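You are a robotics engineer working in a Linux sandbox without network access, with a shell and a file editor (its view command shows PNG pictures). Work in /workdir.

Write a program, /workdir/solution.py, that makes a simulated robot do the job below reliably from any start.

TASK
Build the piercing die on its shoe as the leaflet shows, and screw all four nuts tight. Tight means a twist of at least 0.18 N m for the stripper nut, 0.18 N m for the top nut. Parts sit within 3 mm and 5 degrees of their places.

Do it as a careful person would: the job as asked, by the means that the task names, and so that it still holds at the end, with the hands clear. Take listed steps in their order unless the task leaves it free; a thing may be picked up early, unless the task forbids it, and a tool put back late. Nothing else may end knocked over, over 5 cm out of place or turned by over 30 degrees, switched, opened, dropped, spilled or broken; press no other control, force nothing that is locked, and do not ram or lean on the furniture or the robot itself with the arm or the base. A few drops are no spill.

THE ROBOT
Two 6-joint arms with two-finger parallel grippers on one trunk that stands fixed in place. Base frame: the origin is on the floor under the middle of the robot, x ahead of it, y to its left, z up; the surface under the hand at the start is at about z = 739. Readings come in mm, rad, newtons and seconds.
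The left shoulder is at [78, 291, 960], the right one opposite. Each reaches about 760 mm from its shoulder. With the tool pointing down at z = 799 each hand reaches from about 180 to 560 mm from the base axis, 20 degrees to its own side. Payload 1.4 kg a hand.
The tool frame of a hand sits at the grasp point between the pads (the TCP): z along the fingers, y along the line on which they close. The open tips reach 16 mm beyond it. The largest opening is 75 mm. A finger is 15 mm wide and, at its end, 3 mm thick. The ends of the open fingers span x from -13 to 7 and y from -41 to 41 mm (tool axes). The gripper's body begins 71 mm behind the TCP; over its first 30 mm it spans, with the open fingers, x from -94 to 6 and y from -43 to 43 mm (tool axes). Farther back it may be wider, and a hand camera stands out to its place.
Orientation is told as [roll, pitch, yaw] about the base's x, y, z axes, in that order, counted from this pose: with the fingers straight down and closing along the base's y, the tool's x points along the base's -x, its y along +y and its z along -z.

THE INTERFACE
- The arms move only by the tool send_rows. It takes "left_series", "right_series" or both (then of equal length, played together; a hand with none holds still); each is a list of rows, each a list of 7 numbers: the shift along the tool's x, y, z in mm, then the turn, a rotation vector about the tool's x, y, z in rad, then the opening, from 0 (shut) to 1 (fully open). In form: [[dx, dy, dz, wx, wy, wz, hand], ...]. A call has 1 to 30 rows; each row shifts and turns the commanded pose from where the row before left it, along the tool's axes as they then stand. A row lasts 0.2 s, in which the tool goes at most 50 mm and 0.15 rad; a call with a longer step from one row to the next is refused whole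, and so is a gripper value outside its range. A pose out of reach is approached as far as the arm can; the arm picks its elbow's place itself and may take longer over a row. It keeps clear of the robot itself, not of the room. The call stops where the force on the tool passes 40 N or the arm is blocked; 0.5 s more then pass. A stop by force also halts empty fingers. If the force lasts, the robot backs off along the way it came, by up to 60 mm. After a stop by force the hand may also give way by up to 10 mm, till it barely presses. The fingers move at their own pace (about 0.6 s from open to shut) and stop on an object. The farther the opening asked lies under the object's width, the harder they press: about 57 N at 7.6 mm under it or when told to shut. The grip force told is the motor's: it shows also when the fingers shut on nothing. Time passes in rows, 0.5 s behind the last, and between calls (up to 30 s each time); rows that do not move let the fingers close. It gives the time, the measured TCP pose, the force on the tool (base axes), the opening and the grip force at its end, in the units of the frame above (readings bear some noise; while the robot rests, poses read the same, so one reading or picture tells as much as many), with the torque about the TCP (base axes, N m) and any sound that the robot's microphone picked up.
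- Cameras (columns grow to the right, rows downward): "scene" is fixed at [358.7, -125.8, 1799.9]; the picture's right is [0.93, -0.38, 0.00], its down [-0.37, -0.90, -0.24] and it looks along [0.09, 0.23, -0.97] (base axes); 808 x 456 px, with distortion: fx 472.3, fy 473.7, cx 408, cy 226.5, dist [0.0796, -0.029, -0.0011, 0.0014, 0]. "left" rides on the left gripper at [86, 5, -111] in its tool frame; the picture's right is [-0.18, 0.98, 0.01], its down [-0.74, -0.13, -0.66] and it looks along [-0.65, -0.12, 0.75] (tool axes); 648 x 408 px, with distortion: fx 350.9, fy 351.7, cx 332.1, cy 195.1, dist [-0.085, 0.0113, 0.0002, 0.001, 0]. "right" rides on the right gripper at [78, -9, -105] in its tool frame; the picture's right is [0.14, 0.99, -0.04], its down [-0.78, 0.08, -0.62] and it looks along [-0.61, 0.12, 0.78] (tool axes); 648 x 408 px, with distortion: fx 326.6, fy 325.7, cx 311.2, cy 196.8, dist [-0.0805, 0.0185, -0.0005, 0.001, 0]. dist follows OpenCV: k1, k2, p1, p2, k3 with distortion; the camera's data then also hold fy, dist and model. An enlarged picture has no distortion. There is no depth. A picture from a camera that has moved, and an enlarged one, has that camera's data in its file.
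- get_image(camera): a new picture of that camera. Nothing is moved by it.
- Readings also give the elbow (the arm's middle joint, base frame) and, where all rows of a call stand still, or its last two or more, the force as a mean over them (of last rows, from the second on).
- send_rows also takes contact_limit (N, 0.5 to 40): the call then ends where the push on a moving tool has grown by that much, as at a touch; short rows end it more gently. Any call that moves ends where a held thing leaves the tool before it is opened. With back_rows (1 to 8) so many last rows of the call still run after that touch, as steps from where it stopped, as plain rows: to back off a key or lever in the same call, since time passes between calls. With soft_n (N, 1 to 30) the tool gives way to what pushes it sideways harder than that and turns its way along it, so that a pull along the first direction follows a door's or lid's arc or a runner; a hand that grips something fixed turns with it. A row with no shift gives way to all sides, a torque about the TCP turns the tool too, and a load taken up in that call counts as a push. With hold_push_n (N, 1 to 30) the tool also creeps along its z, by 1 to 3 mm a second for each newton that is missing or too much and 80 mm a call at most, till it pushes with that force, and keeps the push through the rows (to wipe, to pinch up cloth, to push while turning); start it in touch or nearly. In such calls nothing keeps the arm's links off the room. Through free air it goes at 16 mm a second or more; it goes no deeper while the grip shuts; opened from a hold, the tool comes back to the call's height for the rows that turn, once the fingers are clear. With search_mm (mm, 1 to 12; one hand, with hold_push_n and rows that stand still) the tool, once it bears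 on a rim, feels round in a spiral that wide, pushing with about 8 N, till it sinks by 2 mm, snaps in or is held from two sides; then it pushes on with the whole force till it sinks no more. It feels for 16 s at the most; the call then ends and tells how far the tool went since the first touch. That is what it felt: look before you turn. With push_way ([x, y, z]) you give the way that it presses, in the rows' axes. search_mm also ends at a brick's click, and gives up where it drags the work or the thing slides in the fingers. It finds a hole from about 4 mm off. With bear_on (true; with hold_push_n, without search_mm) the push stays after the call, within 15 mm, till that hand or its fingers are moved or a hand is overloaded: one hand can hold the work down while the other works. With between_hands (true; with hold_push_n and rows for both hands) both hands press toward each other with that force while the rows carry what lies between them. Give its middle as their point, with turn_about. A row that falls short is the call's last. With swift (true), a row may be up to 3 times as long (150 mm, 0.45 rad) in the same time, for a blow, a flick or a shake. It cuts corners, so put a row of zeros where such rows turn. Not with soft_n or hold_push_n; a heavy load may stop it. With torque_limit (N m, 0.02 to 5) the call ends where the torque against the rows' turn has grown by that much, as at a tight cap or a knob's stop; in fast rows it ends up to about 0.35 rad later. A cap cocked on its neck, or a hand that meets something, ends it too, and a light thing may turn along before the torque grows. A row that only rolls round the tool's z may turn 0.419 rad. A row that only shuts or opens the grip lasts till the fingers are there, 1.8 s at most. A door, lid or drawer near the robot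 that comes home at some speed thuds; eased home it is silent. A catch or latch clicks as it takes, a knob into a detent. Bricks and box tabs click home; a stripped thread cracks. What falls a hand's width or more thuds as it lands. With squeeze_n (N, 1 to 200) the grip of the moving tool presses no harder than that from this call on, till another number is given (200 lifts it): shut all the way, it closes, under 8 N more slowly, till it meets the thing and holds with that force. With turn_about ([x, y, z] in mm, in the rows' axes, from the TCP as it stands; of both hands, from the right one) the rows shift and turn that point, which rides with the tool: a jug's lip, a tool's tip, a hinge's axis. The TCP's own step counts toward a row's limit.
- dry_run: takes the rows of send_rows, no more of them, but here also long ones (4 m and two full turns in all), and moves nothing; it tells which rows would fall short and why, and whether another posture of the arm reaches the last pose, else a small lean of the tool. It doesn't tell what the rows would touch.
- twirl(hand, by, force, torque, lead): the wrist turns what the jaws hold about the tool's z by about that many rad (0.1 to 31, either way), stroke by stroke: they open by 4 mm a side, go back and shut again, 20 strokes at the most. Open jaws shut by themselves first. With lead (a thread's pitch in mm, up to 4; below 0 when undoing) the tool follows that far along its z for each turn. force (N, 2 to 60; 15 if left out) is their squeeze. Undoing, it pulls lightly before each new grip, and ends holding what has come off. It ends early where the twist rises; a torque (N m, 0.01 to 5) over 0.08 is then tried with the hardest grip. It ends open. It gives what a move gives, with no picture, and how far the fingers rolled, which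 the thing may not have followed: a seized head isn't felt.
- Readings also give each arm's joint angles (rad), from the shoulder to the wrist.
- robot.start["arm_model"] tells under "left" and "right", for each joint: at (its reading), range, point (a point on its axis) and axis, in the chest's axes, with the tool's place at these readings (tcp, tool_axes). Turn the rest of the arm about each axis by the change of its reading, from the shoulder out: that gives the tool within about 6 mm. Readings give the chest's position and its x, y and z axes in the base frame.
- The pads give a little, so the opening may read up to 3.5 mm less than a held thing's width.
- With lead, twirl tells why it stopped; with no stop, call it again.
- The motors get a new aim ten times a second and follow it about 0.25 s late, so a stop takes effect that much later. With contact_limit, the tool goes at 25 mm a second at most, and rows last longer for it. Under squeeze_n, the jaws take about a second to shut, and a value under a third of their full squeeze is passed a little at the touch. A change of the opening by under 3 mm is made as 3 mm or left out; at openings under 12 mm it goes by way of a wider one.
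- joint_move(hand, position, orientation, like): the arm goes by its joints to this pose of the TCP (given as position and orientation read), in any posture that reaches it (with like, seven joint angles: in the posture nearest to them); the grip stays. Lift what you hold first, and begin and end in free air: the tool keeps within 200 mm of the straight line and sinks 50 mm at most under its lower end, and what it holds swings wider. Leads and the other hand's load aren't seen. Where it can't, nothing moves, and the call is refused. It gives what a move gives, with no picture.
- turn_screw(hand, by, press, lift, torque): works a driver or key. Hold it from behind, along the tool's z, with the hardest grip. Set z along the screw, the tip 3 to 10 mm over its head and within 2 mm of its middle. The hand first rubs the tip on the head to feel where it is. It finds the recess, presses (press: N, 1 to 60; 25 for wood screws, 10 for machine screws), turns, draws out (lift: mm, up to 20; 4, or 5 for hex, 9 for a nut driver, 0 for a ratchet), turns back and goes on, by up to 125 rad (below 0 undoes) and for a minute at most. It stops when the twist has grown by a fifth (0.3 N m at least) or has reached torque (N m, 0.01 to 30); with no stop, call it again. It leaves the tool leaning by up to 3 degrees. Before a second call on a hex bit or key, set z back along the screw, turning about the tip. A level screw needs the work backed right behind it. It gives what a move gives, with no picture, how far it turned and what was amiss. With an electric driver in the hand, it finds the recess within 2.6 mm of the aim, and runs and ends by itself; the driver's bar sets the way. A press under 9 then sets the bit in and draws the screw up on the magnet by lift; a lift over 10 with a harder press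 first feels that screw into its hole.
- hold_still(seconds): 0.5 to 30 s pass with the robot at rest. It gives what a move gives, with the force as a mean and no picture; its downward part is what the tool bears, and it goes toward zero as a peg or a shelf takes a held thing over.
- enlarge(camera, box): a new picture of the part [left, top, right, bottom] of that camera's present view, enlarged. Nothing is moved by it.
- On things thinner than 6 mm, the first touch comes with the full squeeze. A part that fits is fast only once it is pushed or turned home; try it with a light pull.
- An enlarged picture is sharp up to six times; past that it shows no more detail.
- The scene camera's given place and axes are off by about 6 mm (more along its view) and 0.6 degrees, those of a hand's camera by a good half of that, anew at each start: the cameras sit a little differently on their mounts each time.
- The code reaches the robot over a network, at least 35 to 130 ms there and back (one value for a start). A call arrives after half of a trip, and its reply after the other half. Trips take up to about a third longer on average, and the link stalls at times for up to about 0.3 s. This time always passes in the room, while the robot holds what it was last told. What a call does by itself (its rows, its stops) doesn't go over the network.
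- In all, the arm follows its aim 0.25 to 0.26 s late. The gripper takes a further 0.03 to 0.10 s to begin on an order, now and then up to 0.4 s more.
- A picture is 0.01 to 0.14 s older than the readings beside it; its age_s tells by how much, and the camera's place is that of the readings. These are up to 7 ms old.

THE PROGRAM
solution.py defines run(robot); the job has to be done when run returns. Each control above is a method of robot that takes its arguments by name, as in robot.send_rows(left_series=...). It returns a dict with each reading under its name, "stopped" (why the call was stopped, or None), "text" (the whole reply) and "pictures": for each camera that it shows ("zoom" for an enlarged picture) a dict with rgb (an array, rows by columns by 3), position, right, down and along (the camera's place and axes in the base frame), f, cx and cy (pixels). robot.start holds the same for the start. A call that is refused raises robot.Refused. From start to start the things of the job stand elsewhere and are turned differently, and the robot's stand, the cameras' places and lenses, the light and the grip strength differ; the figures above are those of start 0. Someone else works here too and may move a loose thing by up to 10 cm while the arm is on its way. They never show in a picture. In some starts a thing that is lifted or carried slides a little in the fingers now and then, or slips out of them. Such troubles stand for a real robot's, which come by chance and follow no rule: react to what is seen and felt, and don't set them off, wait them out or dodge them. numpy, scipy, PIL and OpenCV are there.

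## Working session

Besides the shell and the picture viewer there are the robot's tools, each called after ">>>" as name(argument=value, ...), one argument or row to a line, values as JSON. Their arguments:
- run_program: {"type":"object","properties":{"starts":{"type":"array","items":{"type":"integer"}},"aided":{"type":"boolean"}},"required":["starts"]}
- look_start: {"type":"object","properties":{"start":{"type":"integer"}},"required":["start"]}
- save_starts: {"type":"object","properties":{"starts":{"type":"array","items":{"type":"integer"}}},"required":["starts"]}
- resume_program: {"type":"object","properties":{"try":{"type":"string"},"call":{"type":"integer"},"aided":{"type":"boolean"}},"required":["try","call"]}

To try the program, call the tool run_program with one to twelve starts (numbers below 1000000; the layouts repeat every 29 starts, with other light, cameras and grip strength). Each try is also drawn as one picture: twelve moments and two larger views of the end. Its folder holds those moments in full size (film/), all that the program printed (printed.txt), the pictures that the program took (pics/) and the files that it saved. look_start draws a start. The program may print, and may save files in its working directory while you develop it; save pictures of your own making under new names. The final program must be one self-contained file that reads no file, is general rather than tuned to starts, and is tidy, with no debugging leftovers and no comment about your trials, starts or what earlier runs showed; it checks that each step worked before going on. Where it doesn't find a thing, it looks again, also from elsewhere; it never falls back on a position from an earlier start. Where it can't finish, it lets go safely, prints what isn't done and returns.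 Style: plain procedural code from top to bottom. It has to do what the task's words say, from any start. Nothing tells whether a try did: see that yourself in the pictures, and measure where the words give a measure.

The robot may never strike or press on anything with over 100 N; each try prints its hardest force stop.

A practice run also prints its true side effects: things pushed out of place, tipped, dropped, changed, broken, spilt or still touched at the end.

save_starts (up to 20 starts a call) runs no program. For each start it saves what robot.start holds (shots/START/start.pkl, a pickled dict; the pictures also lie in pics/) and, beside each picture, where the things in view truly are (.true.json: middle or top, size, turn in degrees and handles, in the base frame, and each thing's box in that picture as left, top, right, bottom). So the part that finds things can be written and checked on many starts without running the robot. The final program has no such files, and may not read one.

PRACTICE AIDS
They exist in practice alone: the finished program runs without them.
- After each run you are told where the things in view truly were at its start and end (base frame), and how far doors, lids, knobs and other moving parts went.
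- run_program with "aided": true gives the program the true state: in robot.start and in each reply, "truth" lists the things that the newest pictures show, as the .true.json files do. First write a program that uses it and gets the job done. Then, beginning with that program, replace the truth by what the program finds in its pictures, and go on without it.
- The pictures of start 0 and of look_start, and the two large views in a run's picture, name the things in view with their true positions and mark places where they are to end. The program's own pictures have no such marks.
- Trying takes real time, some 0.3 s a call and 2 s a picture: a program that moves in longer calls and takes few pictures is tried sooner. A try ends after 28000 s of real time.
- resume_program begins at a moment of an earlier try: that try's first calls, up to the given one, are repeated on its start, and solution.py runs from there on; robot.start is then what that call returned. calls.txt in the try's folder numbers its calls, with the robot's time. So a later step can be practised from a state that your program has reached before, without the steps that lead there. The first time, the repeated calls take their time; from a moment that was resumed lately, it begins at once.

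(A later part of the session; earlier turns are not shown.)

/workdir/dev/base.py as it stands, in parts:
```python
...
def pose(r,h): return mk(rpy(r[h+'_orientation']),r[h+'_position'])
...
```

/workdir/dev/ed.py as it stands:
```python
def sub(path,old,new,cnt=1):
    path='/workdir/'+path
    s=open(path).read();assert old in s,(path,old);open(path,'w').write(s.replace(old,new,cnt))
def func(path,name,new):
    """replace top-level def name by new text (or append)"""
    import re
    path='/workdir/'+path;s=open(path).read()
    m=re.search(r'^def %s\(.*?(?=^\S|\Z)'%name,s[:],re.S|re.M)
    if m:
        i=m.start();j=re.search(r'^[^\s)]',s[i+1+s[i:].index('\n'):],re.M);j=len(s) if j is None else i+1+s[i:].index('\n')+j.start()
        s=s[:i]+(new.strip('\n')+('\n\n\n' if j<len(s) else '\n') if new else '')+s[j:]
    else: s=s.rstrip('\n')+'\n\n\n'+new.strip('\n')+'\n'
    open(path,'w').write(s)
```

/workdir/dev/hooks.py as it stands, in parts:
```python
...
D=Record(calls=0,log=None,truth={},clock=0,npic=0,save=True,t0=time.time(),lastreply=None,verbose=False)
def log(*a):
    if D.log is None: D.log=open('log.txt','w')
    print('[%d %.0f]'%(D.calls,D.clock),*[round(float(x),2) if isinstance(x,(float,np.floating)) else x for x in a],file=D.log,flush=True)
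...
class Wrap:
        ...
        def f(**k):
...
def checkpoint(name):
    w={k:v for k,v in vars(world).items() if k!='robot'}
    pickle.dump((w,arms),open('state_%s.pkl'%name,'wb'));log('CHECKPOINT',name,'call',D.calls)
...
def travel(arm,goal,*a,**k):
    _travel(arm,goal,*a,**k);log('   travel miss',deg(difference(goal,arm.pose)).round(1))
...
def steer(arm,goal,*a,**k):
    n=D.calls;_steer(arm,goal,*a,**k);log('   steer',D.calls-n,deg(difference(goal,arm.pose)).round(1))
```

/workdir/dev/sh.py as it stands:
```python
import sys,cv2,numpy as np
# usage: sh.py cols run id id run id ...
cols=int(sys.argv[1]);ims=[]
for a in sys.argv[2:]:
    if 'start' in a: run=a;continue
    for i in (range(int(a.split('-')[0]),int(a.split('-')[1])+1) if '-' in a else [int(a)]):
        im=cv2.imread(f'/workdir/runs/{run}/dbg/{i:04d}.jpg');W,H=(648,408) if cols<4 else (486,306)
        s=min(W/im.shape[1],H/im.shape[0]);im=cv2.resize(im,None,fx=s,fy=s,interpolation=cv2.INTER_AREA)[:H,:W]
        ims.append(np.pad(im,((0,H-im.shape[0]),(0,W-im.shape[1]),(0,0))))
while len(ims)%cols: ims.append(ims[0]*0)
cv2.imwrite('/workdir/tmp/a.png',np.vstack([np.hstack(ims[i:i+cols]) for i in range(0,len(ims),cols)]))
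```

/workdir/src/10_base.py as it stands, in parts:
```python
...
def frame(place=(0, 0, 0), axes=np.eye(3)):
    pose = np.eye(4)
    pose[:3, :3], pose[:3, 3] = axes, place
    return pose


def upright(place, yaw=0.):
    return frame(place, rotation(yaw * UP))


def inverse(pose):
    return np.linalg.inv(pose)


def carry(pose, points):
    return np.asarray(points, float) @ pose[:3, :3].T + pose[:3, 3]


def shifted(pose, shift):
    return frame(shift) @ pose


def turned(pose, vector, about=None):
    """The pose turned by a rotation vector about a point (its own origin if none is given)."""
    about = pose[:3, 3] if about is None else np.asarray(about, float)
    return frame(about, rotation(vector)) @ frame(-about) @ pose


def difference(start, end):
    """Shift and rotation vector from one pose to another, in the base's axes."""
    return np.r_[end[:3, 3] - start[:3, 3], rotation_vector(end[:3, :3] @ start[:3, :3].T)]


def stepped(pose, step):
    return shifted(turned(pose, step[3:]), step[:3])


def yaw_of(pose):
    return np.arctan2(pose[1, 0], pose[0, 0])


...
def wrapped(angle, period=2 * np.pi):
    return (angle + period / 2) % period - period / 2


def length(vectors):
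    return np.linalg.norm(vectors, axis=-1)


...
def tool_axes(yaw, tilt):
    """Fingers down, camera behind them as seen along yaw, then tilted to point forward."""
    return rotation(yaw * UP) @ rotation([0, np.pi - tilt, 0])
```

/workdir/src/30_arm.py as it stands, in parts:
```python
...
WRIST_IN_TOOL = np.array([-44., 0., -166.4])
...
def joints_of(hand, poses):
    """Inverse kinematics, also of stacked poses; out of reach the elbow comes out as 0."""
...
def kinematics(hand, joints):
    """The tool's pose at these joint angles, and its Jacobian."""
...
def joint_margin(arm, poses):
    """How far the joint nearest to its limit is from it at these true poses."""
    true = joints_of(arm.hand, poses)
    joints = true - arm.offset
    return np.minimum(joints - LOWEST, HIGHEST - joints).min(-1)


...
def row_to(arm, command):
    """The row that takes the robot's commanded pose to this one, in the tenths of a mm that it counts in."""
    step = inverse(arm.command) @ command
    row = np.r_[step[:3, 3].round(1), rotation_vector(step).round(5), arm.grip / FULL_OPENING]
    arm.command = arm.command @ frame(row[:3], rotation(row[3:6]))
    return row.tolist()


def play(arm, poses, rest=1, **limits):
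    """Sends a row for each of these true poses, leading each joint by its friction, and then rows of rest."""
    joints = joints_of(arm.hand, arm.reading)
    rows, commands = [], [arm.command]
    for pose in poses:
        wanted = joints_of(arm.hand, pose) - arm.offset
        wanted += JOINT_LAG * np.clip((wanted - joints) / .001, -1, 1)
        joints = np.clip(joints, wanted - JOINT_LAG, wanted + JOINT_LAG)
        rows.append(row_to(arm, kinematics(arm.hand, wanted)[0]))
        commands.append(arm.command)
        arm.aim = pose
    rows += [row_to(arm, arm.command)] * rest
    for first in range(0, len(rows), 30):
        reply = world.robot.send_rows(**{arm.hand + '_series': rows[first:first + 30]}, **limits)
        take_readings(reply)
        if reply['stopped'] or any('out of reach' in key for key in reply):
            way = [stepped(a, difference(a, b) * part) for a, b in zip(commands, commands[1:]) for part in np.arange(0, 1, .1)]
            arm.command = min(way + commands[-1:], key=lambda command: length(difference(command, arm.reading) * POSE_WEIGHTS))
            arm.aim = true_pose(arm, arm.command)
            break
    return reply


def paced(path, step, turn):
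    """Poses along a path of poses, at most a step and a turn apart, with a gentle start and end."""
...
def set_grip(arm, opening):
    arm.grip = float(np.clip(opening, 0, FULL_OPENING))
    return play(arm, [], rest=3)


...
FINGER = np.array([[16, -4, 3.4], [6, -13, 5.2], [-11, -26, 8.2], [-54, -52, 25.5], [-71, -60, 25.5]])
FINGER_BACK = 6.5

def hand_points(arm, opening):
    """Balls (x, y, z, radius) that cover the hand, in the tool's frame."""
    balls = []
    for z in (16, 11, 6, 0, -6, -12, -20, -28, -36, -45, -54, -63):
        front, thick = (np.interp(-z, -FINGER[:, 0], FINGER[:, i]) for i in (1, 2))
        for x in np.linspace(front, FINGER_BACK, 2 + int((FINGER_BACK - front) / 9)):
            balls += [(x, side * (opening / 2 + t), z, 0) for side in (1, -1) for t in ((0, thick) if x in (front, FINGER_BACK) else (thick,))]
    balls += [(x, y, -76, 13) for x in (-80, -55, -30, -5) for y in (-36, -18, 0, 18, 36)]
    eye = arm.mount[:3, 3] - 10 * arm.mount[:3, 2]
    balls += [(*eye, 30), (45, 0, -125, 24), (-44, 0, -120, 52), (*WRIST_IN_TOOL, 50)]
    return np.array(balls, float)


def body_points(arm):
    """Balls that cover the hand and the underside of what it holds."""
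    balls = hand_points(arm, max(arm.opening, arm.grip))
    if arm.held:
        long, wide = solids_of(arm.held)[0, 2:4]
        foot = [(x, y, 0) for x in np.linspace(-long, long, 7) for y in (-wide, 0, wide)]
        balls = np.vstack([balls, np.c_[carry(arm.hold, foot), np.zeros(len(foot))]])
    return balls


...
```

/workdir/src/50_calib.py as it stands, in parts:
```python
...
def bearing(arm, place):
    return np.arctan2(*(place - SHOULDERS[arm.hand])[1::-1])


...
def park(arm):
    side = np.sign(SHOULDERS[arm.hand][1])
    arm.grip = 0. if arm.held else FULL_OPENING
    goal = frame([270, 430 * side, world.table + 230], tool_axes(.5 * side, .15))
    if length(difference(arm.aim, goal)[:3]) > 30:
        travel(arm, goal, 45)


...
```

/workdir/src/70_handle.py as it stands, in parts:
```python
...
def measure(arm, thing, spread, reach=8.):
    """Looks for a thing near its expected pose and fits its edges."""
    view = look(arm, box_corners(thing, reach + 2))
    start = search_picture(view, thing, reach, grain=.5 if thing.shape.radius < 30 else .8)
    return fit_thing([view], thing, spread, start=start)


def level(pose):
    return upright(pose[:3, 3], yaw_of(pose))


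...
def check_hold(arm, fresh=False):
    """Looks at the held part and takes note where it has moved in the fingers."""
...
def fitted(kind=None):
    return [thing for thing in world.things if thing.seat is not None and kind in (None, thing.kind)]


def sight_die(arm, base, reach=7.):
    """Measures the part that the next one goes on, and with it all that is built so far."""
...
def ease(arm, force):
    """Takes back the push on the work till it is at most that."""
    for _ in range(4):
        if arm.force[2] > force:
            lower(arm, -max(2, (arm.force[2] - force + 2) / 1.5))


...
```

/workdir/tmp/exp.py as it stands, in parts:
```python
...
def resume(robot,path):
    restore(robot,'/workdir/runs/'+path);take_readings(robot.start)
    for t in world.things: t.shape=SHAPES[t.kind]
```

```bash
cd /workdir && awk -F'[][ ]' '$2>=79 && $2<=96 || $2>=134 && $2<=160' runs/022_start4/log.txt | cut -c1-110; python3 dev/sh.py 3 022_start4 32 34 36 38 39 40
```

```text
[80 108]    fit [5] shoe share 0.77 275 d [-0.99  0.22 -1.5  -0.23  0.34  0.18]
[81 108]    fit [6] die button share 0.85 64 d [ 0.2  -0.21  0.12  0.2  -0.31 -0.  ]
[81 108]   peck 0 -7.0 [ 4.   0.2  7.6  0.3 -0.  -0.5] [-1. -1.  1.]
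[83 110]    fit [7] shoe share 0.79 256 d [-1.32  0.75 -1.52 -0.28  0.14  0.23]
[84 110]    fit [8] die button share 0.73 48 d [ 0.08  0.09 -0.25  0.04  0.01 -0.  ]
[84 110]   peck 1 7.0 [-3.2 -3.3  0.4 -0.2  0.9 -0.8] [-0. -1. 10.]
[86 114]    fit [9] shoe share 0.78 257 d [-0.44  0.14 -0.18 -0.28  0.31  0.06]
[87 114]    fit [10] die button share 0.75 48 d [ 0.18 -0.34 -0.02  0.15  0.02 -0.  ]
[87 114]   peck 2 7.98 [ 2.1  0.3 -0.1  0.2 -0.3 -0.8] [-2. -3.  9.]
[89 117]    fit [11] shoe share 0.75 257 d [ 0.21 -0.02 -0.1  -0.37  0.26  0.01]
[90 117]    fit [12] die button share 0.83 50 d [ 0.41  0.07  0.16 -0.07 -0.04  0.  ]
[90 117]   peck 3 9.21 [-1.2  2.2 -0.1  0.6  0.6 -0.8] [-0. -2. 14.]
[92 120]    fit [13] shoe share 0.75 257 d [ 0.76 -0.9  -0.16 -0.34  0.23 -0.14]
[93 120]    fit [14] die button share 0.8 49 d [-0.03 -0.23 -0.06  0.08 -0.   -0.  ]
[93 120]   peck 4 8.89 [ 0.3  2.  -0.   0.4 -0.1 -0.7] [-2. -3. 10.]
[95 123]    fit [15] shoe share 0.75 246 d [-0.39  0.23  0.62 -0.23  0.24  0.07]
[96 123]    fit [16] die button share 0.81 48 d [ 0.15 -0.21  0.02  0.05  0.02 -0.  ]
[96 123]   peck 5 9.81 [ 0.   0.3 -3.4  0.2 -0.1 -0.6] [ 1. -0.  9.]
[135 165]    fit [31] shoe share 0.78 267 d [ 0.85 -2.02 -1.44 -0.21  0.33 -0.29]
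[136 165]    fit [32] die button share 0.78 65 d [ 0.14  0.01  0.28  0.01 -0.52 -0.  ]
[136 165]   peck 0 -7.0 [-1.   2.   9.3  0.2 -0.2  0.1] [-2. -1.  0.]
[138 167]    fit [33] shoe share 0.79 262 d [-0.51  0.07 -1.18 -0.37  0.31  0.17]
[139 167]    fit [34] die button share 0.74 49 d [ 0.27  0.04  0.37 -0.24 -0.17  0.  ]
[139 167]   peck 1 7.0 [-1.8 -0.6 -0.8  0.3  0.3 -0.1] [-4. -3.  9.]
[141 170]    fit [35] shoe share 0.82 246 d [ 0.62 -1.39 -0.56 -0.45  0.36 -0.17]
[142 170]    fit [36] die button share 0.78 55 d [ 0.26 -0.14  0.14 -0.19 -0.24  0.  ]
[142 170]   peck 2 8.11 [ 1.6  4.3  0.8  0.8  0.3 -0.2] [ 1.  1. 14.]
[144 174]    fit [37] shoe share 0.8 263 d [-1.91  2.31  0.6  -0.36  0.3   0.31]
[145 174]    fit [38] die button share 0.74 49 d [ 0.08 -0.1   0.28 -0.14 -0.23  0.  ]
[145 174]   peck 3 7.61 [ 0.1 -3.9 -0.7 -0.   0.1 -0.3] [-0. -2. 10.]
[147 177]    fit [39] shoe share 0.77 245 d [ 1.66 -1.69 -0.18 -0.46  0.25 -0.25]
[148 177]    fit [40] die button share 0.75 49 d [ 0.21 -0.02  0.23 -0.17 -0.13  0.  ]
[148 177]   peck 4 8.38 [-0.7  3.5 -0.8  0.4  0.   0.2] [-0. -1. 10.]
[150 180]    fit [41] shoe share 0.81 266 d [-1.38  0.45 -0.98 -0.53  0.29  0.19]
[151 180]    fit [42] die button share 0.75 64 d [-0.08 -0.38  0.09  0.25 -0.14 -0.  ]
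[151 180]   peck 5 9.03 [ 1.1 -2.5  4.3  0.5  0.2 -0.1] [ 1. -0. 18.]
[153 183]    fit [43] shoe share 0.8 265 d [-0.26  1.58  1.06 -0.36  0.3   0.04]
[154 183]    fit [44] die button share 0.77 49 d [ 0.06  0.12  0.27 -0.22 -0.2   0.01]
[154 183]   peck 6 7.08 [-0.6 -3.1 -0.7 -0.9 -0.  -0.1] [-1. -2.  8.]
[156 186]    fit [45] shoe share 0.77 246 d [ 1.94 -2.04 -0.06 -0.4   0.31 -0.23]
[157 186]    fit [46] die button share 0.78 48 d [ 0.3   0.09  0.16 -0.17 -0.1   0.  ]
[157 186]   peck 7 8.46 [-0.6  3.2 -0.8  0.2 -0.2  0. ] [-2. -2.  8.]
[159 190]    fit [47] shoe share 0.77 246 d [ 0.2  -0.72 -0.29 -0.5   0.18 -0.05]
[160 190]    fit [48] die button share 0.76 49 d [ 0.18  0.    0.18 -0.13 -0.16  0.  ]
[160 190]   peck 8 10.0 [-0.7  3.7 -0.9  0.6  0.2  0.1] [-1.  0. 10.]
```

View /workdir/tmp/a.png

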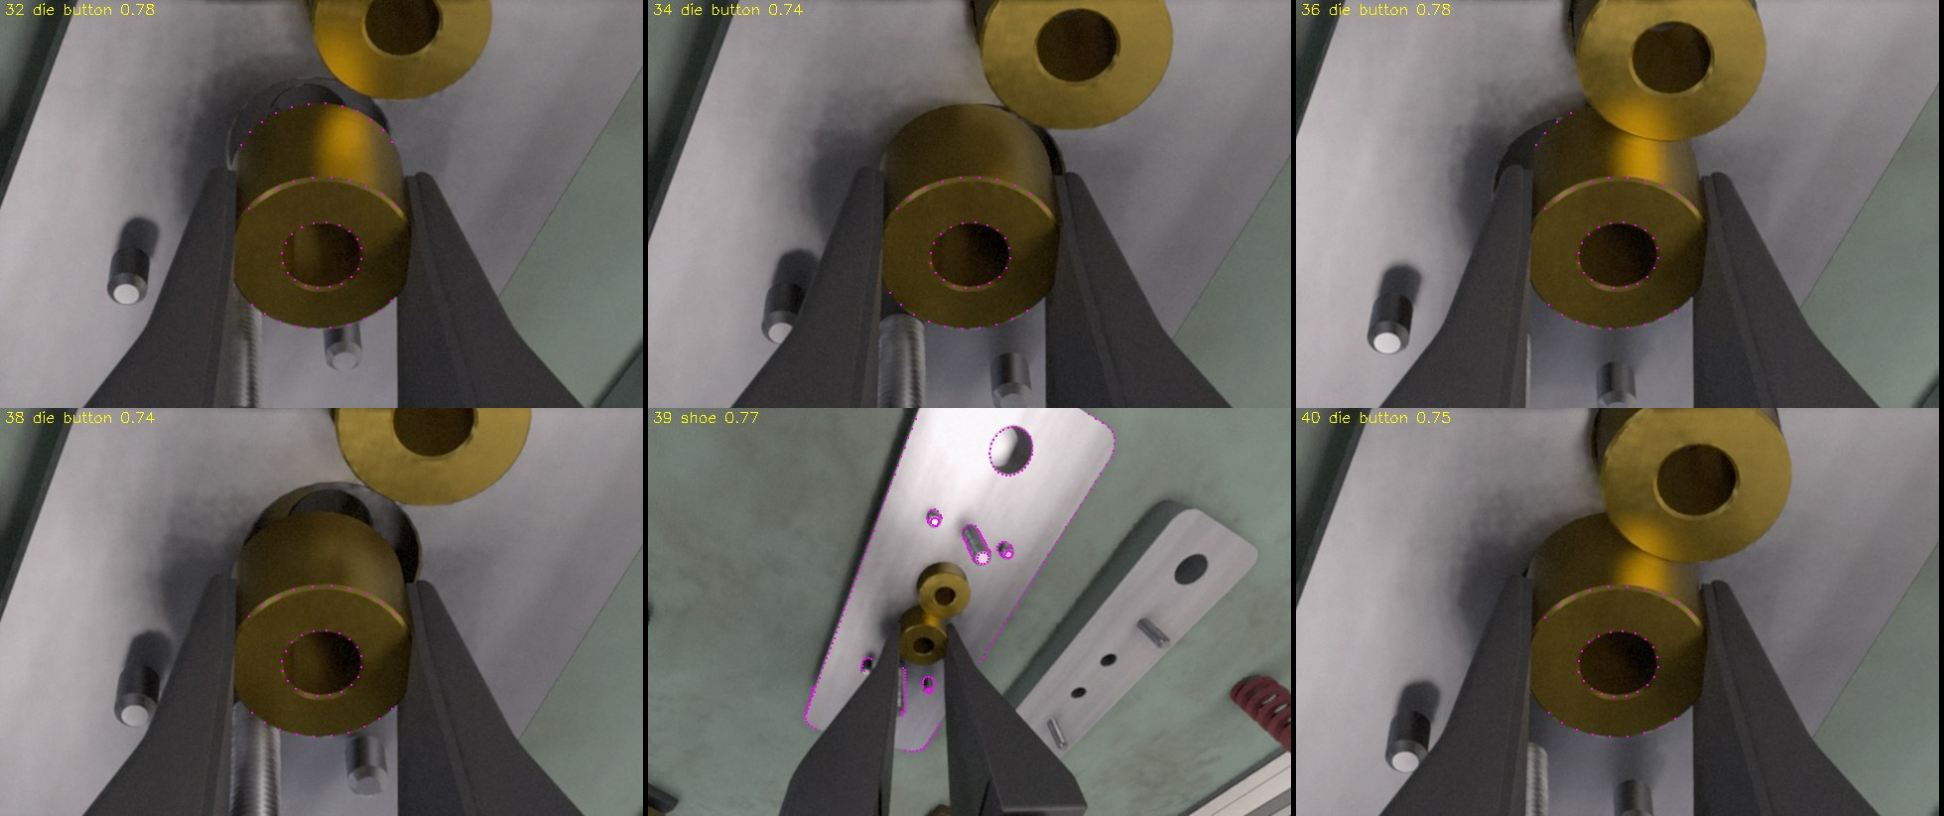

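```bash
cd /workdir && cat > solution.py <<'E'
SRC='/workdir/src'
exec(open('/workdir/dev/hooks.py').read());exec(open('/workdir/tmp/exp.py').read())
@guarded
def run(robot):
    resume(robot,'011_start4/state_cal.pkl');D.calls=68;D.quiet=1
    for a in arms.values(): a.command=a.reading
    for t in world.things: t.seat=None
    world.shoe.seat=frame();park(arms['right']);arm=arms['left'];rng=np.random.default_rng(0);data=[]
    c=world.shoe.pose[:3,3];b=bearing(arm,c);P=frame(c+95*UP,tool_axes(b,.1))
    rad=np.array([np.cos(b),np.sin(b),0]);tan=np.cross(UP,rad);B=np.array([rad,tan,UP])
    travel(arm,P);sight_die(arm,world.shoe,15);S=level(world.shoe.pose)
    def note(tag):
        sight_die(arm,world.shoe);T=S@inverse(world.shoe.pose)@arm.pose
        tau=kinematics('left',joints_of('left',arm.reading))[1].T@np.r_[arm.force/1000,arm.torque]
        d=difference(arm.pose,T)
        log(tag,'read-aim',(B@difference(arm.aim,arm.pose)[:3]).round(1),'true-read',(B@d[:3]).round(1),(1000*B@d[3:]).round(0),'tau',tau.round(2))
    for tag,dist,step,rest in(('slow',6,.7,1),('mid',6,2,1),('fast',8,8,1),('slow0',6,.7,0),('midrest',6,2,10)):
        for s in(1,-1,1,-1):
            path=paced([arm.aim,shifted(P,-s*dist*tan)],4,.1)+[shifted(P,-s*d*tan) for d in np.linspace(dist,0,1+int(dist/step))]
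            play(arm,path,rest);note(tag+' %+d'%s)
    for s in(1,1,1,-1,-1,-1):
        path=paced([arm.aim,shifted(P,-s*6*tan+12*UP)],4,.1)+[shifted(P,-s*d*tan+12*UP) for d in(6,4,2,1,0)]+[shifted(P,h*UP) for h in(8,4,0)]
        play(arm,path,1);note('thendown %+d'%s)
    for s in range(6):
        play(arm,[shifted(P,h*UP) for h in(4,8,12,8,4,0)],1);note('updown')
E
```

```text
(no output)
```

>>> resume_program(
  try="011_start4",
  call=68,
)

```text
start 4: the program ran to its end; ended at 189 s after 66 calls; force stops 0; side effects: none; picture: runs/024_start4/film.png
truly, at the start (base frame, mm): die shoe middle [427.0, 42.0, 755.0], turned 96.0 degrees; stripper plate middle [328.0, -196.0, 750.0], turned 60.0 degrees; punch plate middle [523.0, 45.0, 748.0], turned 94.0 degrees; backing plate middle [384.0, 267.0, 741.0], turned -107.0 degrees; die button middle [444.0, -175.0, 739.0], turned 21.0 degrees; strip guide middle [314.0, 115.0, 737.0], turned 12.0 degrees; guide pillar middle [586.0, 318.0, 784.0], turned 145.0 degrees; die spring middle [526.0, 491.0, 756.0], turned 158.0 degrees; headed punch middle [545.0, -127.0, 768.0], turned -109.0 degrees; die button middle [406.0, -117.0, 739.0], turned -174.0 degrees; strip guide middle [484.0, 347.0, 737.0], turned -67.0 degrees; guide pillar middle [585.0, 265.0, 784.0], turned 51.0 degrees; die spring middle [634.0, 78.0, 756.0], turned 178.0 degrees; headed punch middle [544.0, -176.0, 768.0], turned -78.0 degrees; stripper nut middle [517.0, 193.0, 738.0], turned 101.0 degrees; top nut middle [262.0, 275.0, 738.0], turned -151.0 degrees
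truly, at the end (base frame, mm): die shoe middle [427.0, 42.0, 755.0], turned 96.0 degrees; stripper plate middle [328.0, -196.0, 750.0], turned 60.0 degrees; punch plate middle [523.0, 45.0, 748.0], turned 94.0 degrees; backing plate middle [384.0, 267.0, 741.0], turned -107.0 degrees; die button middle [444.0, -175.0, 739.0], turned 21.0 degrees; strip guide middle [314.0, 115.0, 737.0], turned 12.0 degrees; guide pillar middle [586.0, 318.0, 784.0], turned 145.0 degrees; die spring middle [526.0, 491.0, 756.0], turned 158.0 degrees; headed punch middle [545.0, -127.0, 768.0], turned -109.0 degrees; die button middle [406.0, -117.0, 739.0], turned -174.0 degrees; strip guide middle [484.0, 347.0, 737.0], turned -67.0 degrees; guide pillar middle [585.0, 265.0, 784.0], turned 51.0 degrees; die spring middle [634.0, 78.0, 756.0], turned 178.0 degrees; headed punch middle [544.0, -176.0, 768.0], turned -78.0 degrees; stripper nut middle [517.0, 193.0, 738.0], turned 101.0 degrees; top nut middle [262.0, 275.0, 738.0], turned -151.0 degrees
```

```bash
cd /workdir && R=$(ls -d runs/* | tail -1); echo $R; grep -v ' fit ' $R/log.txt | cut -c1-150
```

```text
runs/024_start4
[69 92]    travel miss [-4.6 -5.8  2.9 -0.5 -0.4 -0.5]
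[72 96] slow +1 read-aim [ 0.5 -3.5  4. ] true-read [ 0.2 -1.2  0.2] [ 9.  2. -1.] tau [ 0.14  0.03  0.43  0.42  0.09 -0.  ]
[74 100] slow -1 read-aim [ 0.3 -3.2  4.3] true-read [0.1 0.9 0.2] [6. 2. 3.] tau [ 0.42  0.61  0.99  0.67  0.15 -0.04]
[76 103] slow +1 read-aim [-0.6 -4.3  2.6] true-read [-0.1 -1.6 -0.2] [ 7.  2. -1.] tau [ 0.27  0.22  0.64  0.52  0.1  -0.01]
[78 107] slow -1 read-aim [-0.5 -2.1  2.7] true-read [-0.   1.  -0.3] [7. 2. 3.] tau [-0.14  0.28  0.84  0.7  -0.02 -0.04]
[80 109] mid +1 read-aim [-1.  -3.3  2.1] true-read [-0.  -1.3 -0.4] [ 8.  3. -1.] tau [-0.03 -0.02 -0.1  -0.11  0.04  0.03]
[82 112] mid -1 read-aim [-3.3 -2.7  1.7] true-read [-0.1  0.9 -0.8] [5. 3. 2.] tau [ 0.08 -0.13 -0.22 -0.15  0.04 -0.02]
[84 114] mid +1 read-aim [-0.9 -2.7  2.8] true-read [-0.  -1.4 -0.3] [ 8.  2. -1.] tau [0.22 0.45 0.86 0.62 0.1  0.02]
[86 117] mid -1 read-aim [-2.8 -4.4  1.4] true-read [-0.2  0.5 -0.6] [5. 4. 2.] tau [ 0.36 -0.48 -0.97 -0.72  0.11 -0.05]
[88 119] fast +1 read-aim [-1.4 -2.8  2.1] true-read [ 0.  -1.1 -0.8] [ 8.  3. -0.] tau [-0.15  0.67  0.67  0.29 -0.07  0.04]
[90 121] fast -1 read-aim [-2.3 -3.1  1.4] true-read [-0.   0.9 -0.6] [6. 4. 3.] tau [ 0.51 -0.08 -0.33 -0.3   0.14 -0.03]
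[92 123] fast +1 read-aim [-0.9 -5.4  2.4] true-read [-0.1 -1.4 -0.5] [ 8.  2. -1.] tau [ 0.1  -0.48 -0.46 -0.18  0.04  0.02]
[94 125] fast -1 read-aim [-0.4 -3.2  2.3] true-read [ 0.2  1.  -0.3] [7. 3. 2.] tau [ 0.51  0.01  0.08  0.09  0.15 -0.11]
[96 129] slow0 +1 read-aim [ 0.6 -4.9  4.4] true-read [ 0.1 -1.5 -0.1] [ 8.  1. -1.] tau [-0.06 -0.07 -0.08 -0.04 -0.01  0.01]
[98 132] slow0 -1 read-aim [-3.1 -4.8  1.6] true-read [-0.1  0.8 -0.8] [5. 4. 3.] tau [-0.04 -0.79 -1.57 -1.15 -0.06 -0.03]
[100 135] slow0 +1 read-aim [-3.5 -3.   1. ] true-read [-0.2 -1.4 -1. ] [ 8.  4. -1.] tau [-0.17  0.06 -0.45 -0.48 -0.04  0.05]
[102 138] slow0 -1 read-aim [-1.7 -3.   2.6] true-read [ 0.1  1.1 -0.8] [6. 3. 2.] tau [ 0.11 -0.01 -0.55 -0.57  0.03 -0.04]
[104 143] midrest +1 read-aim [-3.7 -4.6  0.7] true-read [-0.  -1.4 -0.9] [ 8.  4. -1.] tau [-0.04  0.36  0.09 -0.1   0.   -0.01]
[106 147] midrest -1 read-aim [-2.4 -3.6  1.4] true-read [-0.1  0.8 -0.5] [6. 3. 3.] tau [ 0.1   0.29  0.23  0.09  0.03 -0.03]
[108 151] midrest +1 read-aim [-0.8 -2.7  1.8] true-read [ 0.  -1.3 -0.7] [ 8.  3. -1.] tau [-0.11  0.58  0.63  0.31 -0.03  0.04]
[110 156] midrest -1 read-aim [-1.  -2.6  2.3] true-read [-0.   1.  -0.7] [7. 3. 3.] tau [ 0.09 -0.19 -0.65 -0.57  0.02 -0.02]
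[112 159] thendown +1 read-aim [-0.4 -3.3  4.1] true-read [ 0.1 -0.9  0.4] [ 8.  1. -1.] tau [ 0.06 -0.52 -0.24  0.07  0.02 -0.01]
[114 163] thendown +1 read-aim [-0.5 -2.9  3.1] true-read [ 0.1 -1.7  0.3] [ 7.  1. -2.] tau [-0.08 -0.78 -0.48 -0.02 -0.02  0.01]
[116 166] thendown +1 read-aim [-1.3 -4.5  2.4] true-read [ 0.1 -0.8  0.2] [ 8.  2. -0.] tau [ 0.27 -0.19  0.48  0.61  0.1  -0.05]
[118 170] thendown -1 read-aim [ 0.2 -2.8  4. ] true-read [0.1 0.7 0.3] [7. 1. 2.] tau [ 0.22 -0.32 -0.06  0.13  0.12 -0.04]
[120 173] thendown -1 read-aim [-1.  -2.8  3.2] true-read [0.2 1.  0.6] [7. 1. 3.] tau [-0.41 -0.54 -0.22  0.1  -0.15  0.06]
[122 177] thendown -1 read-aim [-1.6 -2.3  3.8] true-read [-0.1  0.5  0.3] [7. 1. 2.] tau [-0.12  0.16  0.6   0.54 -0.06  0.04]
[124 179] updown read-aim [-2.5 -3.7  5. ] true-read [0.3 1.  0.3] [7. 1. 3.] tau [-0.08 -0.25  0.1   0.26 -0.03  0.03]
[126 181] updown read-aim [-1.2 -2.1  4.1] true-read [ 0.2 -0.4  0.4] [ 6.  1. -0.] tau [ 0.23 -0.31 -0.23 -0.04  0.07 -0.02]
[128 183] updown read-aim [-0.3 -3.6  3.9] true-read [0.2 0.6 0.3] [7. 1. 2.] tau [-0.1  -0.52 -0.2   0.09 -0.05 -0.02]
[130 185] updown read-aim [-1.1 -3.4  5. ] true-read [0.3 0.7 0.3] [7. 2. 2.] tau [-0.24 -0.43 -0.12  0.14 -0.12  0.05]
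[132 187] updown read-aim [-0.2 -3.4  4. ] true-read [0.2 0.1 0.5] [7. 1. 1.] tau [-0.18 -0.77 -0.38  0.08 -0.09 -0.01]
[134 189] updown read-aim [-0.7 -4.6  2.5] true-read [0.3 1.  0.1] [7. 2. 3.] tau [ 0.09 -0.3  -0.18 -0.    0.02 -0.01]
[134 189] end cpu 1.45 wall 76.21
```

```bash
cd /workdir
python3 - <<'E'
import sys;sys.path.insert(0,'dev')
from ed import *
func('src/30_arm.py','hand_points','''
def hand_points(arm, opening, grain=3.):
    """Balls (x, y, z, radius) that cover the hand, in the tool's frame."""
    balls = []
    for z in np.r_[np.arange(16, -20, -.8 * grain), np.arange(-20, -70, -2 * grain)]:
        front, thick = (np.interp(-z, -FINGER[:, 0], FINGER[:, i]) for i in (1, 2))
        corners = np.array([(front, 0), (front, thick), (FINGER_BACK, thick), (FINGER_BACK, 0)])
        rim = [point for a, b in zip(corners, corners[1:])
               for point in np.linspace(a, b, 1 + int(length(b - a) / grain / (1.4 if z > -20 else 3)), endpoint=False)]
        balls += [(x, side * (opening / 2 + y), z, 0) for x, y in rim + [corners[-1]] for side in (1, -1)]
    balls += [(x, y, -76, 13) for x in (-80, -55, -30, -5) for y in (-36, -18, 0, 18, 36)]
    eye = arm.mount[:3, 3] - 10 * arm.mount[:3, 2]
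    balls += [(*eye, 30), (45, 0, -125, 24), (-44, 0, -120, 52), (*WRIST_IN_TOOL, 50)]
    return np.array(balls, float)
''')
sub('src/30_arm.py','hand_points(arm, max(arm.opening, arm.grip))','hand_points(arm, max(arm.opening, arm.grip), 8)')
E
cat > solution.py <<'E'
SRC='/workdir/src'
exec(open('/workdir/dev/hooks.py').read());exec(open('/workdir/tmp/exp.py').read())
@guarded
def run(robot):
    resume(robot,'022_start4/state_nuton.pkl');D.calls=364
    arm=arms['left'];nut=arm.held;shoe=world.shoe;k=world.scale
    for t in fitted('die button')[1:]: t.seat=frame(np.array([-12,0,14])*k)
    axis=lambda:carry(shoe.pose,np.array([36,0,48])*k)
    def info(tag):
        log(tag,'nut',(inverse(shoe.pose)@nut.pose)[:3,3]/k,'F',arm.force,'T',arm.torque,[(t['foot_top_z'],t['yaw'],t.get('tilt')) for t in D.truth if t['name']=='stripper nut' and t['centre'][2]>760],[(t['centre'],t['yaw']) for t in D.truth if t['name']=='die shoe'])
    yaws=np.arange(-3,3,.1);base=arm.aim
    m=joint_margin(arm,np.array([turned(base,y*UP,axis()) for y in yaws]));ok=yaws[m>.05];log('range',ok.min(),ok.max(),len(ok))
    mid=(ok.min()+ok.max())/2;a0,a1=mid+1.1,mid-1.1
    def arc(P,a,b,step=.13,**kw): 
        c=axis();return play(arm,[turned(P,y*UP,c) for y in np.linspace(a,b,2+int(abs(b-a)/step))[1:]],1,**kw)
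    info('start');arc(base,0,a0);sight_die(arm,shoe);check_hold(arm);info('back')
    arc(base,a0,a1);sight_die(arm,shoe);check_hold(arm);info('first')
    hold=arm.hold;nut.seat=inverse(shoe.pose)@nut.pose;yaw0=yaw_of(base)
    for i in range(14):
        ease(arm,5);arm.held=None;set_grip(arm,31)
        arc(arm.aim,0,a0-a1,.3,swift=True)
        sight_die(arm,shoe);f=measure(arm,nut,[.5,.5,2,.01,.01,1e-4],4);nut.pose=f.pose;nut.seat=inverse(shoe.pose)@nut.pose;info('open')
        G=level(nut.pose)@inverse(level(inverse(arm.pose)@arm.pose)) if 0 else upright(nut.pose[:3,3],yaw0+np.pi+a0)@frame([0,0,4.5+16],tool_axes(0,0))
        steer(arm,G,1.2);set_grip(arm,0);info(' grip')
        r=arc(arm.aim,0,a1-a0,torque_limit=.25);sight_die(arm,shoe);info(' turned')
        if r['stopped']: log(r['text']);checkpoint('stop');break
E
```

```text
(no output)
```

>>> resume_program(
  try="022_start4",
  call=364,
  aided=true,
)

```text
start 4: the program ran to its end; ended at 417 s after 4 calls; force stops 0; side effects: ds low nut is still touched; picture: runs/025_start4/film.png
truly, at the start (base frame, mm): die shoe middle [427.0, 42.0, 755.0], turned 96.0 degrees; stripper plate middle [328.0, -196.0, 750.0], turned 60.0 degrees; punch plate middle [523.0, 45.0, 748.0], turned 94.0 degrees; backing plate middle [384.0, 267.0, 741.0], turned -107.0 degrees; die button middle [444.0, -175.0, 739.0], turned 21.0 degrees; strip guide middle [314.0, 115.0, 737.0], turned 12.0 degrees; guide pillar middle [586.0, 318.0, 784.0], turned 145.0 degrees; die spring middle [526.0, 491.0, 756.0], turned 158.0 degrees; headed punch middle [545.0, -127.0, 768.0], turned -109.0 degrees; die button middle [406.0, -117.0, 739.0], turned -174.0 degrees; strip guide middle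 [484.0, 347.0, 737.0], turned -67.0 degrees; guide pillar middle [585.0, 265.0, 784.0], turned 51.0 degrees; die spring middle [634.0, 78.0, 756.0], turned 178.0 degrees; headed punch middle [544.0, -176.0, 768.0], turned -78.0 degrees; stripper nut middle [517.0, 193.0, 738.0], turned 101.0 degrees; top nut middle [262.0, 275.0, 738.0], turned -151.0 degrees
truly, at the end (base frame, mm): die shoe middle [427.0, 43.0, 755.0], turned 96.0 degrees; stripper plate middle [427.0, 43.0, 767.0], turned 96.0 degrees; punch plate middle [523.0, 45.0, 748.0], turned 94.0 degrees; backing plate middle [384.0, 267.0, 741.0], turned -107.0 degrees; strip guide middle [423.0, 78.0, 758.0], turned -84.0 degrees; guide pillar middle [586.0, 318.0, 784.0], turned 145.0 degrees; die spring middle [526.0, 491.0, 756.0], turned 158.0 degrees; headed punch middle [545.0, -127.0, 768.0], turned -109.0 degrees; strip guide middle [431.0, 7.0, 758.0], turned -84.0 degrees; guide pillar middle [585.0, 265.0, 784.0], turned 51.0 degrees; die spring middle [634.0, 78.0, 756.0], turned 178.0 degrees; headed punch middle [544.0, -176.0, 768.0], turned -78.0 degrees; stripper nut middle [517.0, 193.0, 738.0], turned 101.0 degrees; top nut middle [262.0, 275.0, 738.0], turned -151.0 degrees; stripper nut middle [423.0, 78.0, 784.0], turned 142.0 degrees; top nut middle [312.0, -30.0, 738.0], turned 10.0 degrees
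EXC Refused: row 1 steps farther than a row can; nothing moved
```

```bash
cd /workdir && R=$(ls -d runs/* | tail -1); echo $R; grep -v ' fit ' $R/log.txt | cut -c1-600
```

```text
runs/025_start4
[364 0] range -3.0 2.9 39
[364 0] start nut [36.1 -0.8 47.4] F [ 2.2 -2.3  9. ] T [-0.04  0.39  0.  ] [] []
[367 417] back nut [35.12 -0.28 46.25] F [-1.   0.7  3.8] T [-0.06  0.15 -0.39] [] [([427.0, 43.0, 755.0], 96.0)]
[368 417] Traceback (most recent call last):
  File "<string>", line 73, in run
  File "solution.py", line 17, in run
    arc(base,a0,a1);sight_die(arm,shoe);check_hold(arm);info('first')
    ~~~^^^^^^^^^^^^
  File "solution.py", line 15, in arc
    c=axis();return play(arm,[turned(P,y*UP,c) for y in np.linspace(a,b,2+int(abs(b-a)/step))[1:]],1,**kw)
                    ~~~~^^^^^^^^^^^^^^^^^^^^^^^^^^^^^^^^^^^^^^^^^^^^^^^^^^^^^^^^^^^^^^^^^^^^^^^^^^^^^^^^^^
  File "/workdir/src/30_arm.py", line 99, in play
    reply = world.robot.send_rows(**{arm.hand + '_series': rows[first:first + 30]}, **limits)
  File "<string>", line 17, in f
           ~~~~~~~~~~~~^^
Refused: row 1 steps farther than a row can; nothing moved

[368 417] end cpu 0.4 wall 561.22
```

```bash
cd /workdir && python3 - <<'E'
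import sys;sys.path.insert(0,'dev')
from ed import *
sub('solution.py',"yaws=np.arange(-3,3,.1);base=arm.aim","base=arm.aim;yaws=np.arange(-3,3,.1)+wrapped(bearing(arm,axis())-yaw_of(base)-np.pi)")
sub('solution.py',"log(tag,'nut'","log(tag,round(np.degrees(yaw_of(arm.pose))),'nut'")
E
```

```text
(no output)
```

>>> resume_program(
  try="022_start4",
  call=364,
  aided=true,
)

```text
start 4: the program ran to its end; ended at 419 s after 4 calls; force stops 0; side effects: ds low nut is still touched; picture: runs/026_start4/film.png
truly, at the start (base frame, mm): die shoe middle [427.0, 42.0, 755.0], turned 96.0 degrees; stripper plate middle [328.0, -196.0, 750.0], turned 60.0 degrees; punch plate middle [523.0, 45.0, 748.0], turned 94.0 degrees; backing plate middle [384.0, 267.0, 741.0], turned -107.0 degrees; die button middle [444.0, -175.0, 739.0], turned 21.0 degrees; strip guide middle [314.0, 115.0, 737.0], turned 12.0 degrees; guide pillar middle [586.0, 318.0, 784.0], turned 145.0 degrees; die spring middle [526.0, 491.0, 756.0], turned 158.0 degrees; headed punch middle [545.0, -127.0, 768.0], turned -109.0 degrees; die button middle [406.0, -117.0, 739.0], turned -174.0 degrees; strip guide middle [484.0, 347.0, 737.0], turned -67.0 degrees; guide pillar middle [585.0, 265.0, 784.0], turned 51.0 degrees; die spring middle [634.0, 78.0, 756.0], turned 178.0 degrees; headed punch middle [544.0, -176.0, 768.0], turned -78.0 degrees; stripper nut middle [517.0, 193.0, 738.0], turned 101.0 degrees; top nut middle [262.0, 275.0, 738.0], turned -151.0 degrees
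truly, at the end (base frame, mm): die shoe middle [427.0, 43.0, 755.0], turned 96.0 degrees; stripper plate middle [427.0, 43.0, 767.0], turned 96.0 degrees; punch plate middle [523.0, 45.0, 748.0], turned 94.0 degrees; backing plate middle [384.0, 267.0, 741.0], turned -107.0 degrees; die button middle [426.0, 55.0, 754.0], turned -144.0 degrees; strip guide middle [423.0, 78.0, 758.0], turned -84.0 degrees; guide pillar middle [586.0, 318.0, 784.0], turned 145.0 degrees; die spring middle [526.0, 491.0, 756.0], turned 158.0 degrees; headed punch middle [545.0, -127.0, 768.0], turned -109.0 degrees; strip guide middle [431.0, 7.0, 758.0], turned -84.0 degrees; guide pillar middle [585.0, 265.0, 784.0], turned 51.0 degrees; die spring middle [634.0, 78.0, 756.0], turned 178.0 degrees; headed punch middle [544.0, -176.0, 768.0], turned -78.0 degrees; stripper nut middle [517.0, 193.0, 738.0], turned 101.0 degrees; top nut middle [262.0, 275.0, 738.0], turned -151.0 degrees; stripper nut middle [423.0, 78.0, 784.0], turned 142.0 degrees
EXC Refused: row 1 steps farther than a row can; nothing moved
```

```bash
cd /workdir && R=$(ls -d runs/* | tail -1); echo $R; grep -v ' fit ' $R/log.txt | cut -c1-600
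```

```text
runs/026_start4
[364 0] range -0.57 3.43 41
[364 0] start 68 nut [36.   -0.79 47.4 ] F [ 1.5 -2.1  8. ] T [-0.02  0.39  0.  ] [] []
[367 419] back -150 nut [36.96 -1.09 45.34] F [ 4.4 -1.1  4.9] T [ 0.2  -0.01 -0.55] [([777.0, 791.0], 142.0, 0)] [([427.0, 43.0, 755.0], 96.0)]
[368 419] Traceback (most recent call last):
  File "<string>", line 73, in run
  File "solution.py", line 17, in run
    arc(base,a0,a1);sight_die(arm,shoe);check_hold(arm);info('first')
    ~~~^^^^^^^^^^^^
  File "solution.py", line 15, in arc
    c=axis();return play(arm,[turned(P,y*UP,c) for y in np.linspace(a,b,2+int(abs(b-a)/step))[1:]],1,**kw)
                    ~~~~^^^^^^^^^^^^^^^^^^^^^^^^^^^^^^^^^^^^^^^^^^^^^^^^^^^^^^^^^^^^^^^^^^^^^^^^^^^^^^^^^^
  File "/workdir/src/30_arm.py", line 99, in play
    reply = world.robot.send_rows(**{arm.hand + '_series': rows[first:first + 30]}, **limits)
  File "<string>", line 17, in f
           ~~~~~~~~~~~~^^
Refused: row 1 steps farther than a row can; nothing moved

[368 419] end cpu 0.21 wall 48.05
```

```bash
cd /workdir && python3 - <<'E'
import sys;sys.path.insert(0,'dev')
from ed import *
sub('solution.py',"arc(base,a0,a1);","arc(arm.aim,0,a1-a0);")
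E
```

```text
(no output)
```

>>> resume_program(
  try="022_start4",
  call=364,
  aided=true,
)

```text
start 4: the program ran to its end; ended at 419 s after 4 calls; force stops 0; side effects: ds low nut is still touched; picture: runs/027_start4/film.png
truly, at the start (base frame, mm): die shoe middle [427.0, 42.0, 755.0], turned 96.0 degrees; stripper plate middle [328.0, -196.0, 750.0], turned 60.0 degrees; punch plate middle [523.0, 45.0, 748.0], turned 94.0 degrees; backing plate middle [384.0, 267.0, 741.0], turned -107.0 degrees; die button middle [444.0, -175.0, 739.0], turned 21.0 degrees; strip guide middle [314.0, 115.0, 737.0], turned 12.0 degrees; guide pillar middle [586.0, 318.0, 784.0], turned 145.0 degrees; die spring middle [526.0, 491.0, 756.0], turned 158.0 degrees; headed punch middle [545.0, -127.0, 768.0], turned -109.0 degrees; die button middle [406.0, -117.0, 739.0], turned -174.0 degrees; strip guide middle [484.0, 347.0, 737.0], turned -67.0 degrees; guide pillar middle [585.0, 265.0, 784.0], turned 51.0 degrees; die spring middle [634.0, 78.0, 756.0], turned 178.0 degrees; headed punch middle [544.0, -176.0, 768.0], turned -78.0 degrees; stripper nut middle [517.0, 193.0, 738.0], turned 101.0 degrees; top nut middle [262.0, 275.0, 738.0], turned -151.0 degrees
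truly, at the end (base frame, mm): die shoe middle [427.0, 43.0, 755.0], turned 96.0 degrees; stripper plate middle [427.0, 43.0, 767.0], turned 96.0 degrees; punch plate middle [523.0, 45.0, 748.0], turned 94.0 degrees; backing plate middle [384.0, 267.0, 741.0], turned -107.0 degrees; die button middle [426.0, 55.0, 754.0], turned -144.0 degrees; strip guide middle [423.0, 78.0, 758.0], turned -84.0 degrees; guide pillar middle [586.0, 318.0, 784.0], turned 145.0 degrees; die spring middle [526.0, 491.0, 756.0], turned 158.0 degrees; headed punch middle [545.0, -127.0, 768.0], turned -109.0 degrees; strip guide middle [431.0, 7.0, 758.0], turned -84.0 degrees; guide pillar middle [585.0, 265.0, 784.0], turned 51.0 degrees; die spring middle [634.0, 78.0, 756.0], turned 178.0 degrees; headed punch middle [544.0, -176.0, 768.0], turned -78.0 degrees; stripper nut middle [517.0, 193.0, 738.0], turned 101.0 degrees; top nut middle [262.0, 275.0, 738.0], turned -151.0 degrees; stripper nut middle [423.0, 78.0, 784.0], turned 142.0 degrees
EXC Refused: row 1 steps farther than a row can; nothing moved
```

```bash
cd /workdir && R=$(ls -d runs/* | tail -1); echo $R; grep -v ' fit ' $R/log.txt | cut -c1-600
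```

```text
runs/027_start4
[364 0] range -0.57 3.43 41
[364 0] start 68 nut [36.   -0.79 47.4 ] F [ 1.5 -2.1  8. ] T [-0.02  0.39  0.  ] [] []
[367 419] back -150 nut [36.96 -1.09 45.34] F [ 4.4 -1.1  4.9] T [ 0.2  -0.01 -0.55] [([777.0, 791.0], 142.0, 0)] [([427.0, 43.0, 755.0], 96.0)]
[368 419] Traceback (most recent call last):
  File "<string>", line 73, in run
  File "solution.py", line 17, in run
    arc(arm.aim,0,a1-a0);sight_die(arm,shoe);check_hold(arm);info('first')
    ~~~^^^^^^^^^^^^^^^^^
  File "solution.py", line 15, in arc
    c=axis();return play(arm,[turned(P,y*UP,c) for y in np.linspace(a,b,2+int(abs(b-a)/step))[1:]],1,**kw)
                    ~~~~^^^^^^^^^^^^^^^^^^^^^^^^^^^^^^^^^^^^^^^^^^^^^^^^^^^^^^^^^^^^^^^^^^^^^^^^^^^^^^^^^^
  File "/workdir/src/30_arm.py", line 99, in play
    reply = world.robot.send_rows(**{arm.hand + '_series': rows[first:first + 30]}, **limits)
  File "<string>", line 17, in f
           ~~~~~~~~~~~~^^
Refused: row 1 steps farther than a row can; nothing moved

[368 419] end cpu 0.21 wall 46.15
```

```bash
cd /workdir && python3 - <<'E'
import sys;sys.path.insert(0,'dev')
from ed import *
sub('src/30_arm.py',"""        rows.append(row_to(arm, kinematics(arm.hand, wanted)[0]))
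""","""        move = difference(arm.command, kinematics(arm.hand, wanted)[0])
        count = 1 + int(max(length(move[:3]) / 49, length(move[3:]) / .149) / (3 if limits.get('swift') else 1))
        rows += [row_to(arm, stepped(commands[-1], move * (i + 1) / count)) for i in range(count)]
""")
E
```

```text
(no output)
```

>>> resume_program(
  try="022_start4",
  call=364,
  aided=true,
)

```text
start 4: the program ran to its end; ended at 585 s after 128 calls; force stops 0; side effects: ds low nut is still touched; picture: runs/028_start4/film.png
truly, at the start (base frame, mm): die shoe middle [427.0, 42.0, 755.0], turned 96.0 degrees; stripper plate middle [328.0, -196.0, 750.0], turned 60.0 degrees; punch plate middle [523.0, 45.0, 748.0], turned 94.0 degrees; backing plate middle [384.0, 267.0, 741.0], turned -107.0 degrees; die button middle [444.0, -175.0, 739.0], turned 21.0 degrees; strip guide middle [314.0, 115.0, 737.0], turned 12.0 degrees; guide pillar middle [586.0, 318.0, 784.0], turned 145.0 degrees; die spring middle [526.0, 491.0, 756.0], turned 158.0 degrees; headed punch middle [545.0, -127.0, 768.0], turned -109.0 degrees; die button middle [406.0, -117.0, 739.0], turned -174.0 degrees; strip guide middle [484.0, 347.0, 737.0], turned -67.0 degrees; guide pillar middle [585.0, 265.0, 784.0], turned 51.0 degrees; die spring middle [634.0, 78.0, 756.0], turned 178.0 degrees; headed punch middle [544.0, -176.0, 768.0], turned -78.0 degrees; stripper nut middle [517.0, 193.0, 738.0], turned 101.0 degrees; top nut middle [262.0, 275.0, 738.0], turned -151.0 degrees
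truly, at the end (base frame, mm): die shoe middle [427.0, 43.0, 755.0], turned 96.0 degrees; stripper plate middle [427.0, 43.0, 767.0], turned 96.0 degrees; punch plate middle [523.0, 45.0, 748.0], turned 94.0 degrees; backing plate middle [384.0, 267.0, 741.0], turned -107.0 degrees; strip guide middle [424.0, 78.0, 758.0], turned -84.0 degrees; guide pillar middle [586.0, 318.0, 784.0], turned 145.0 degrees; die spring middle [526.0, 491.0, 756.0], turned 158.0 degrees; headed punch middle [545.0, -127.0, 768.0], turned -109.0 degrees; strip guide middle [431.0, 7.0, 758.0], turned -84.0 degrees; guide pillar middle [585.0, 265.0, 784.0], turned 51.0 degrees; die spring middle [634.0, 78.0, 756.0], turned 178.0 degrees; headed punch middle [544.0, -176.0, 768.0], turned -78.0 degrees; stripper nut middle [517.0, 193.0, 738.0], turned 101.0 degrees; top nut middle [262.0, 275.0, 738.0], turned -151.0 degrees; stripper nut middle [424.0, 78.0, 779.0], turned 95.0 degrees; top nut middle [312.0, -30.0, 738.0], turned 10.0 degrees
```

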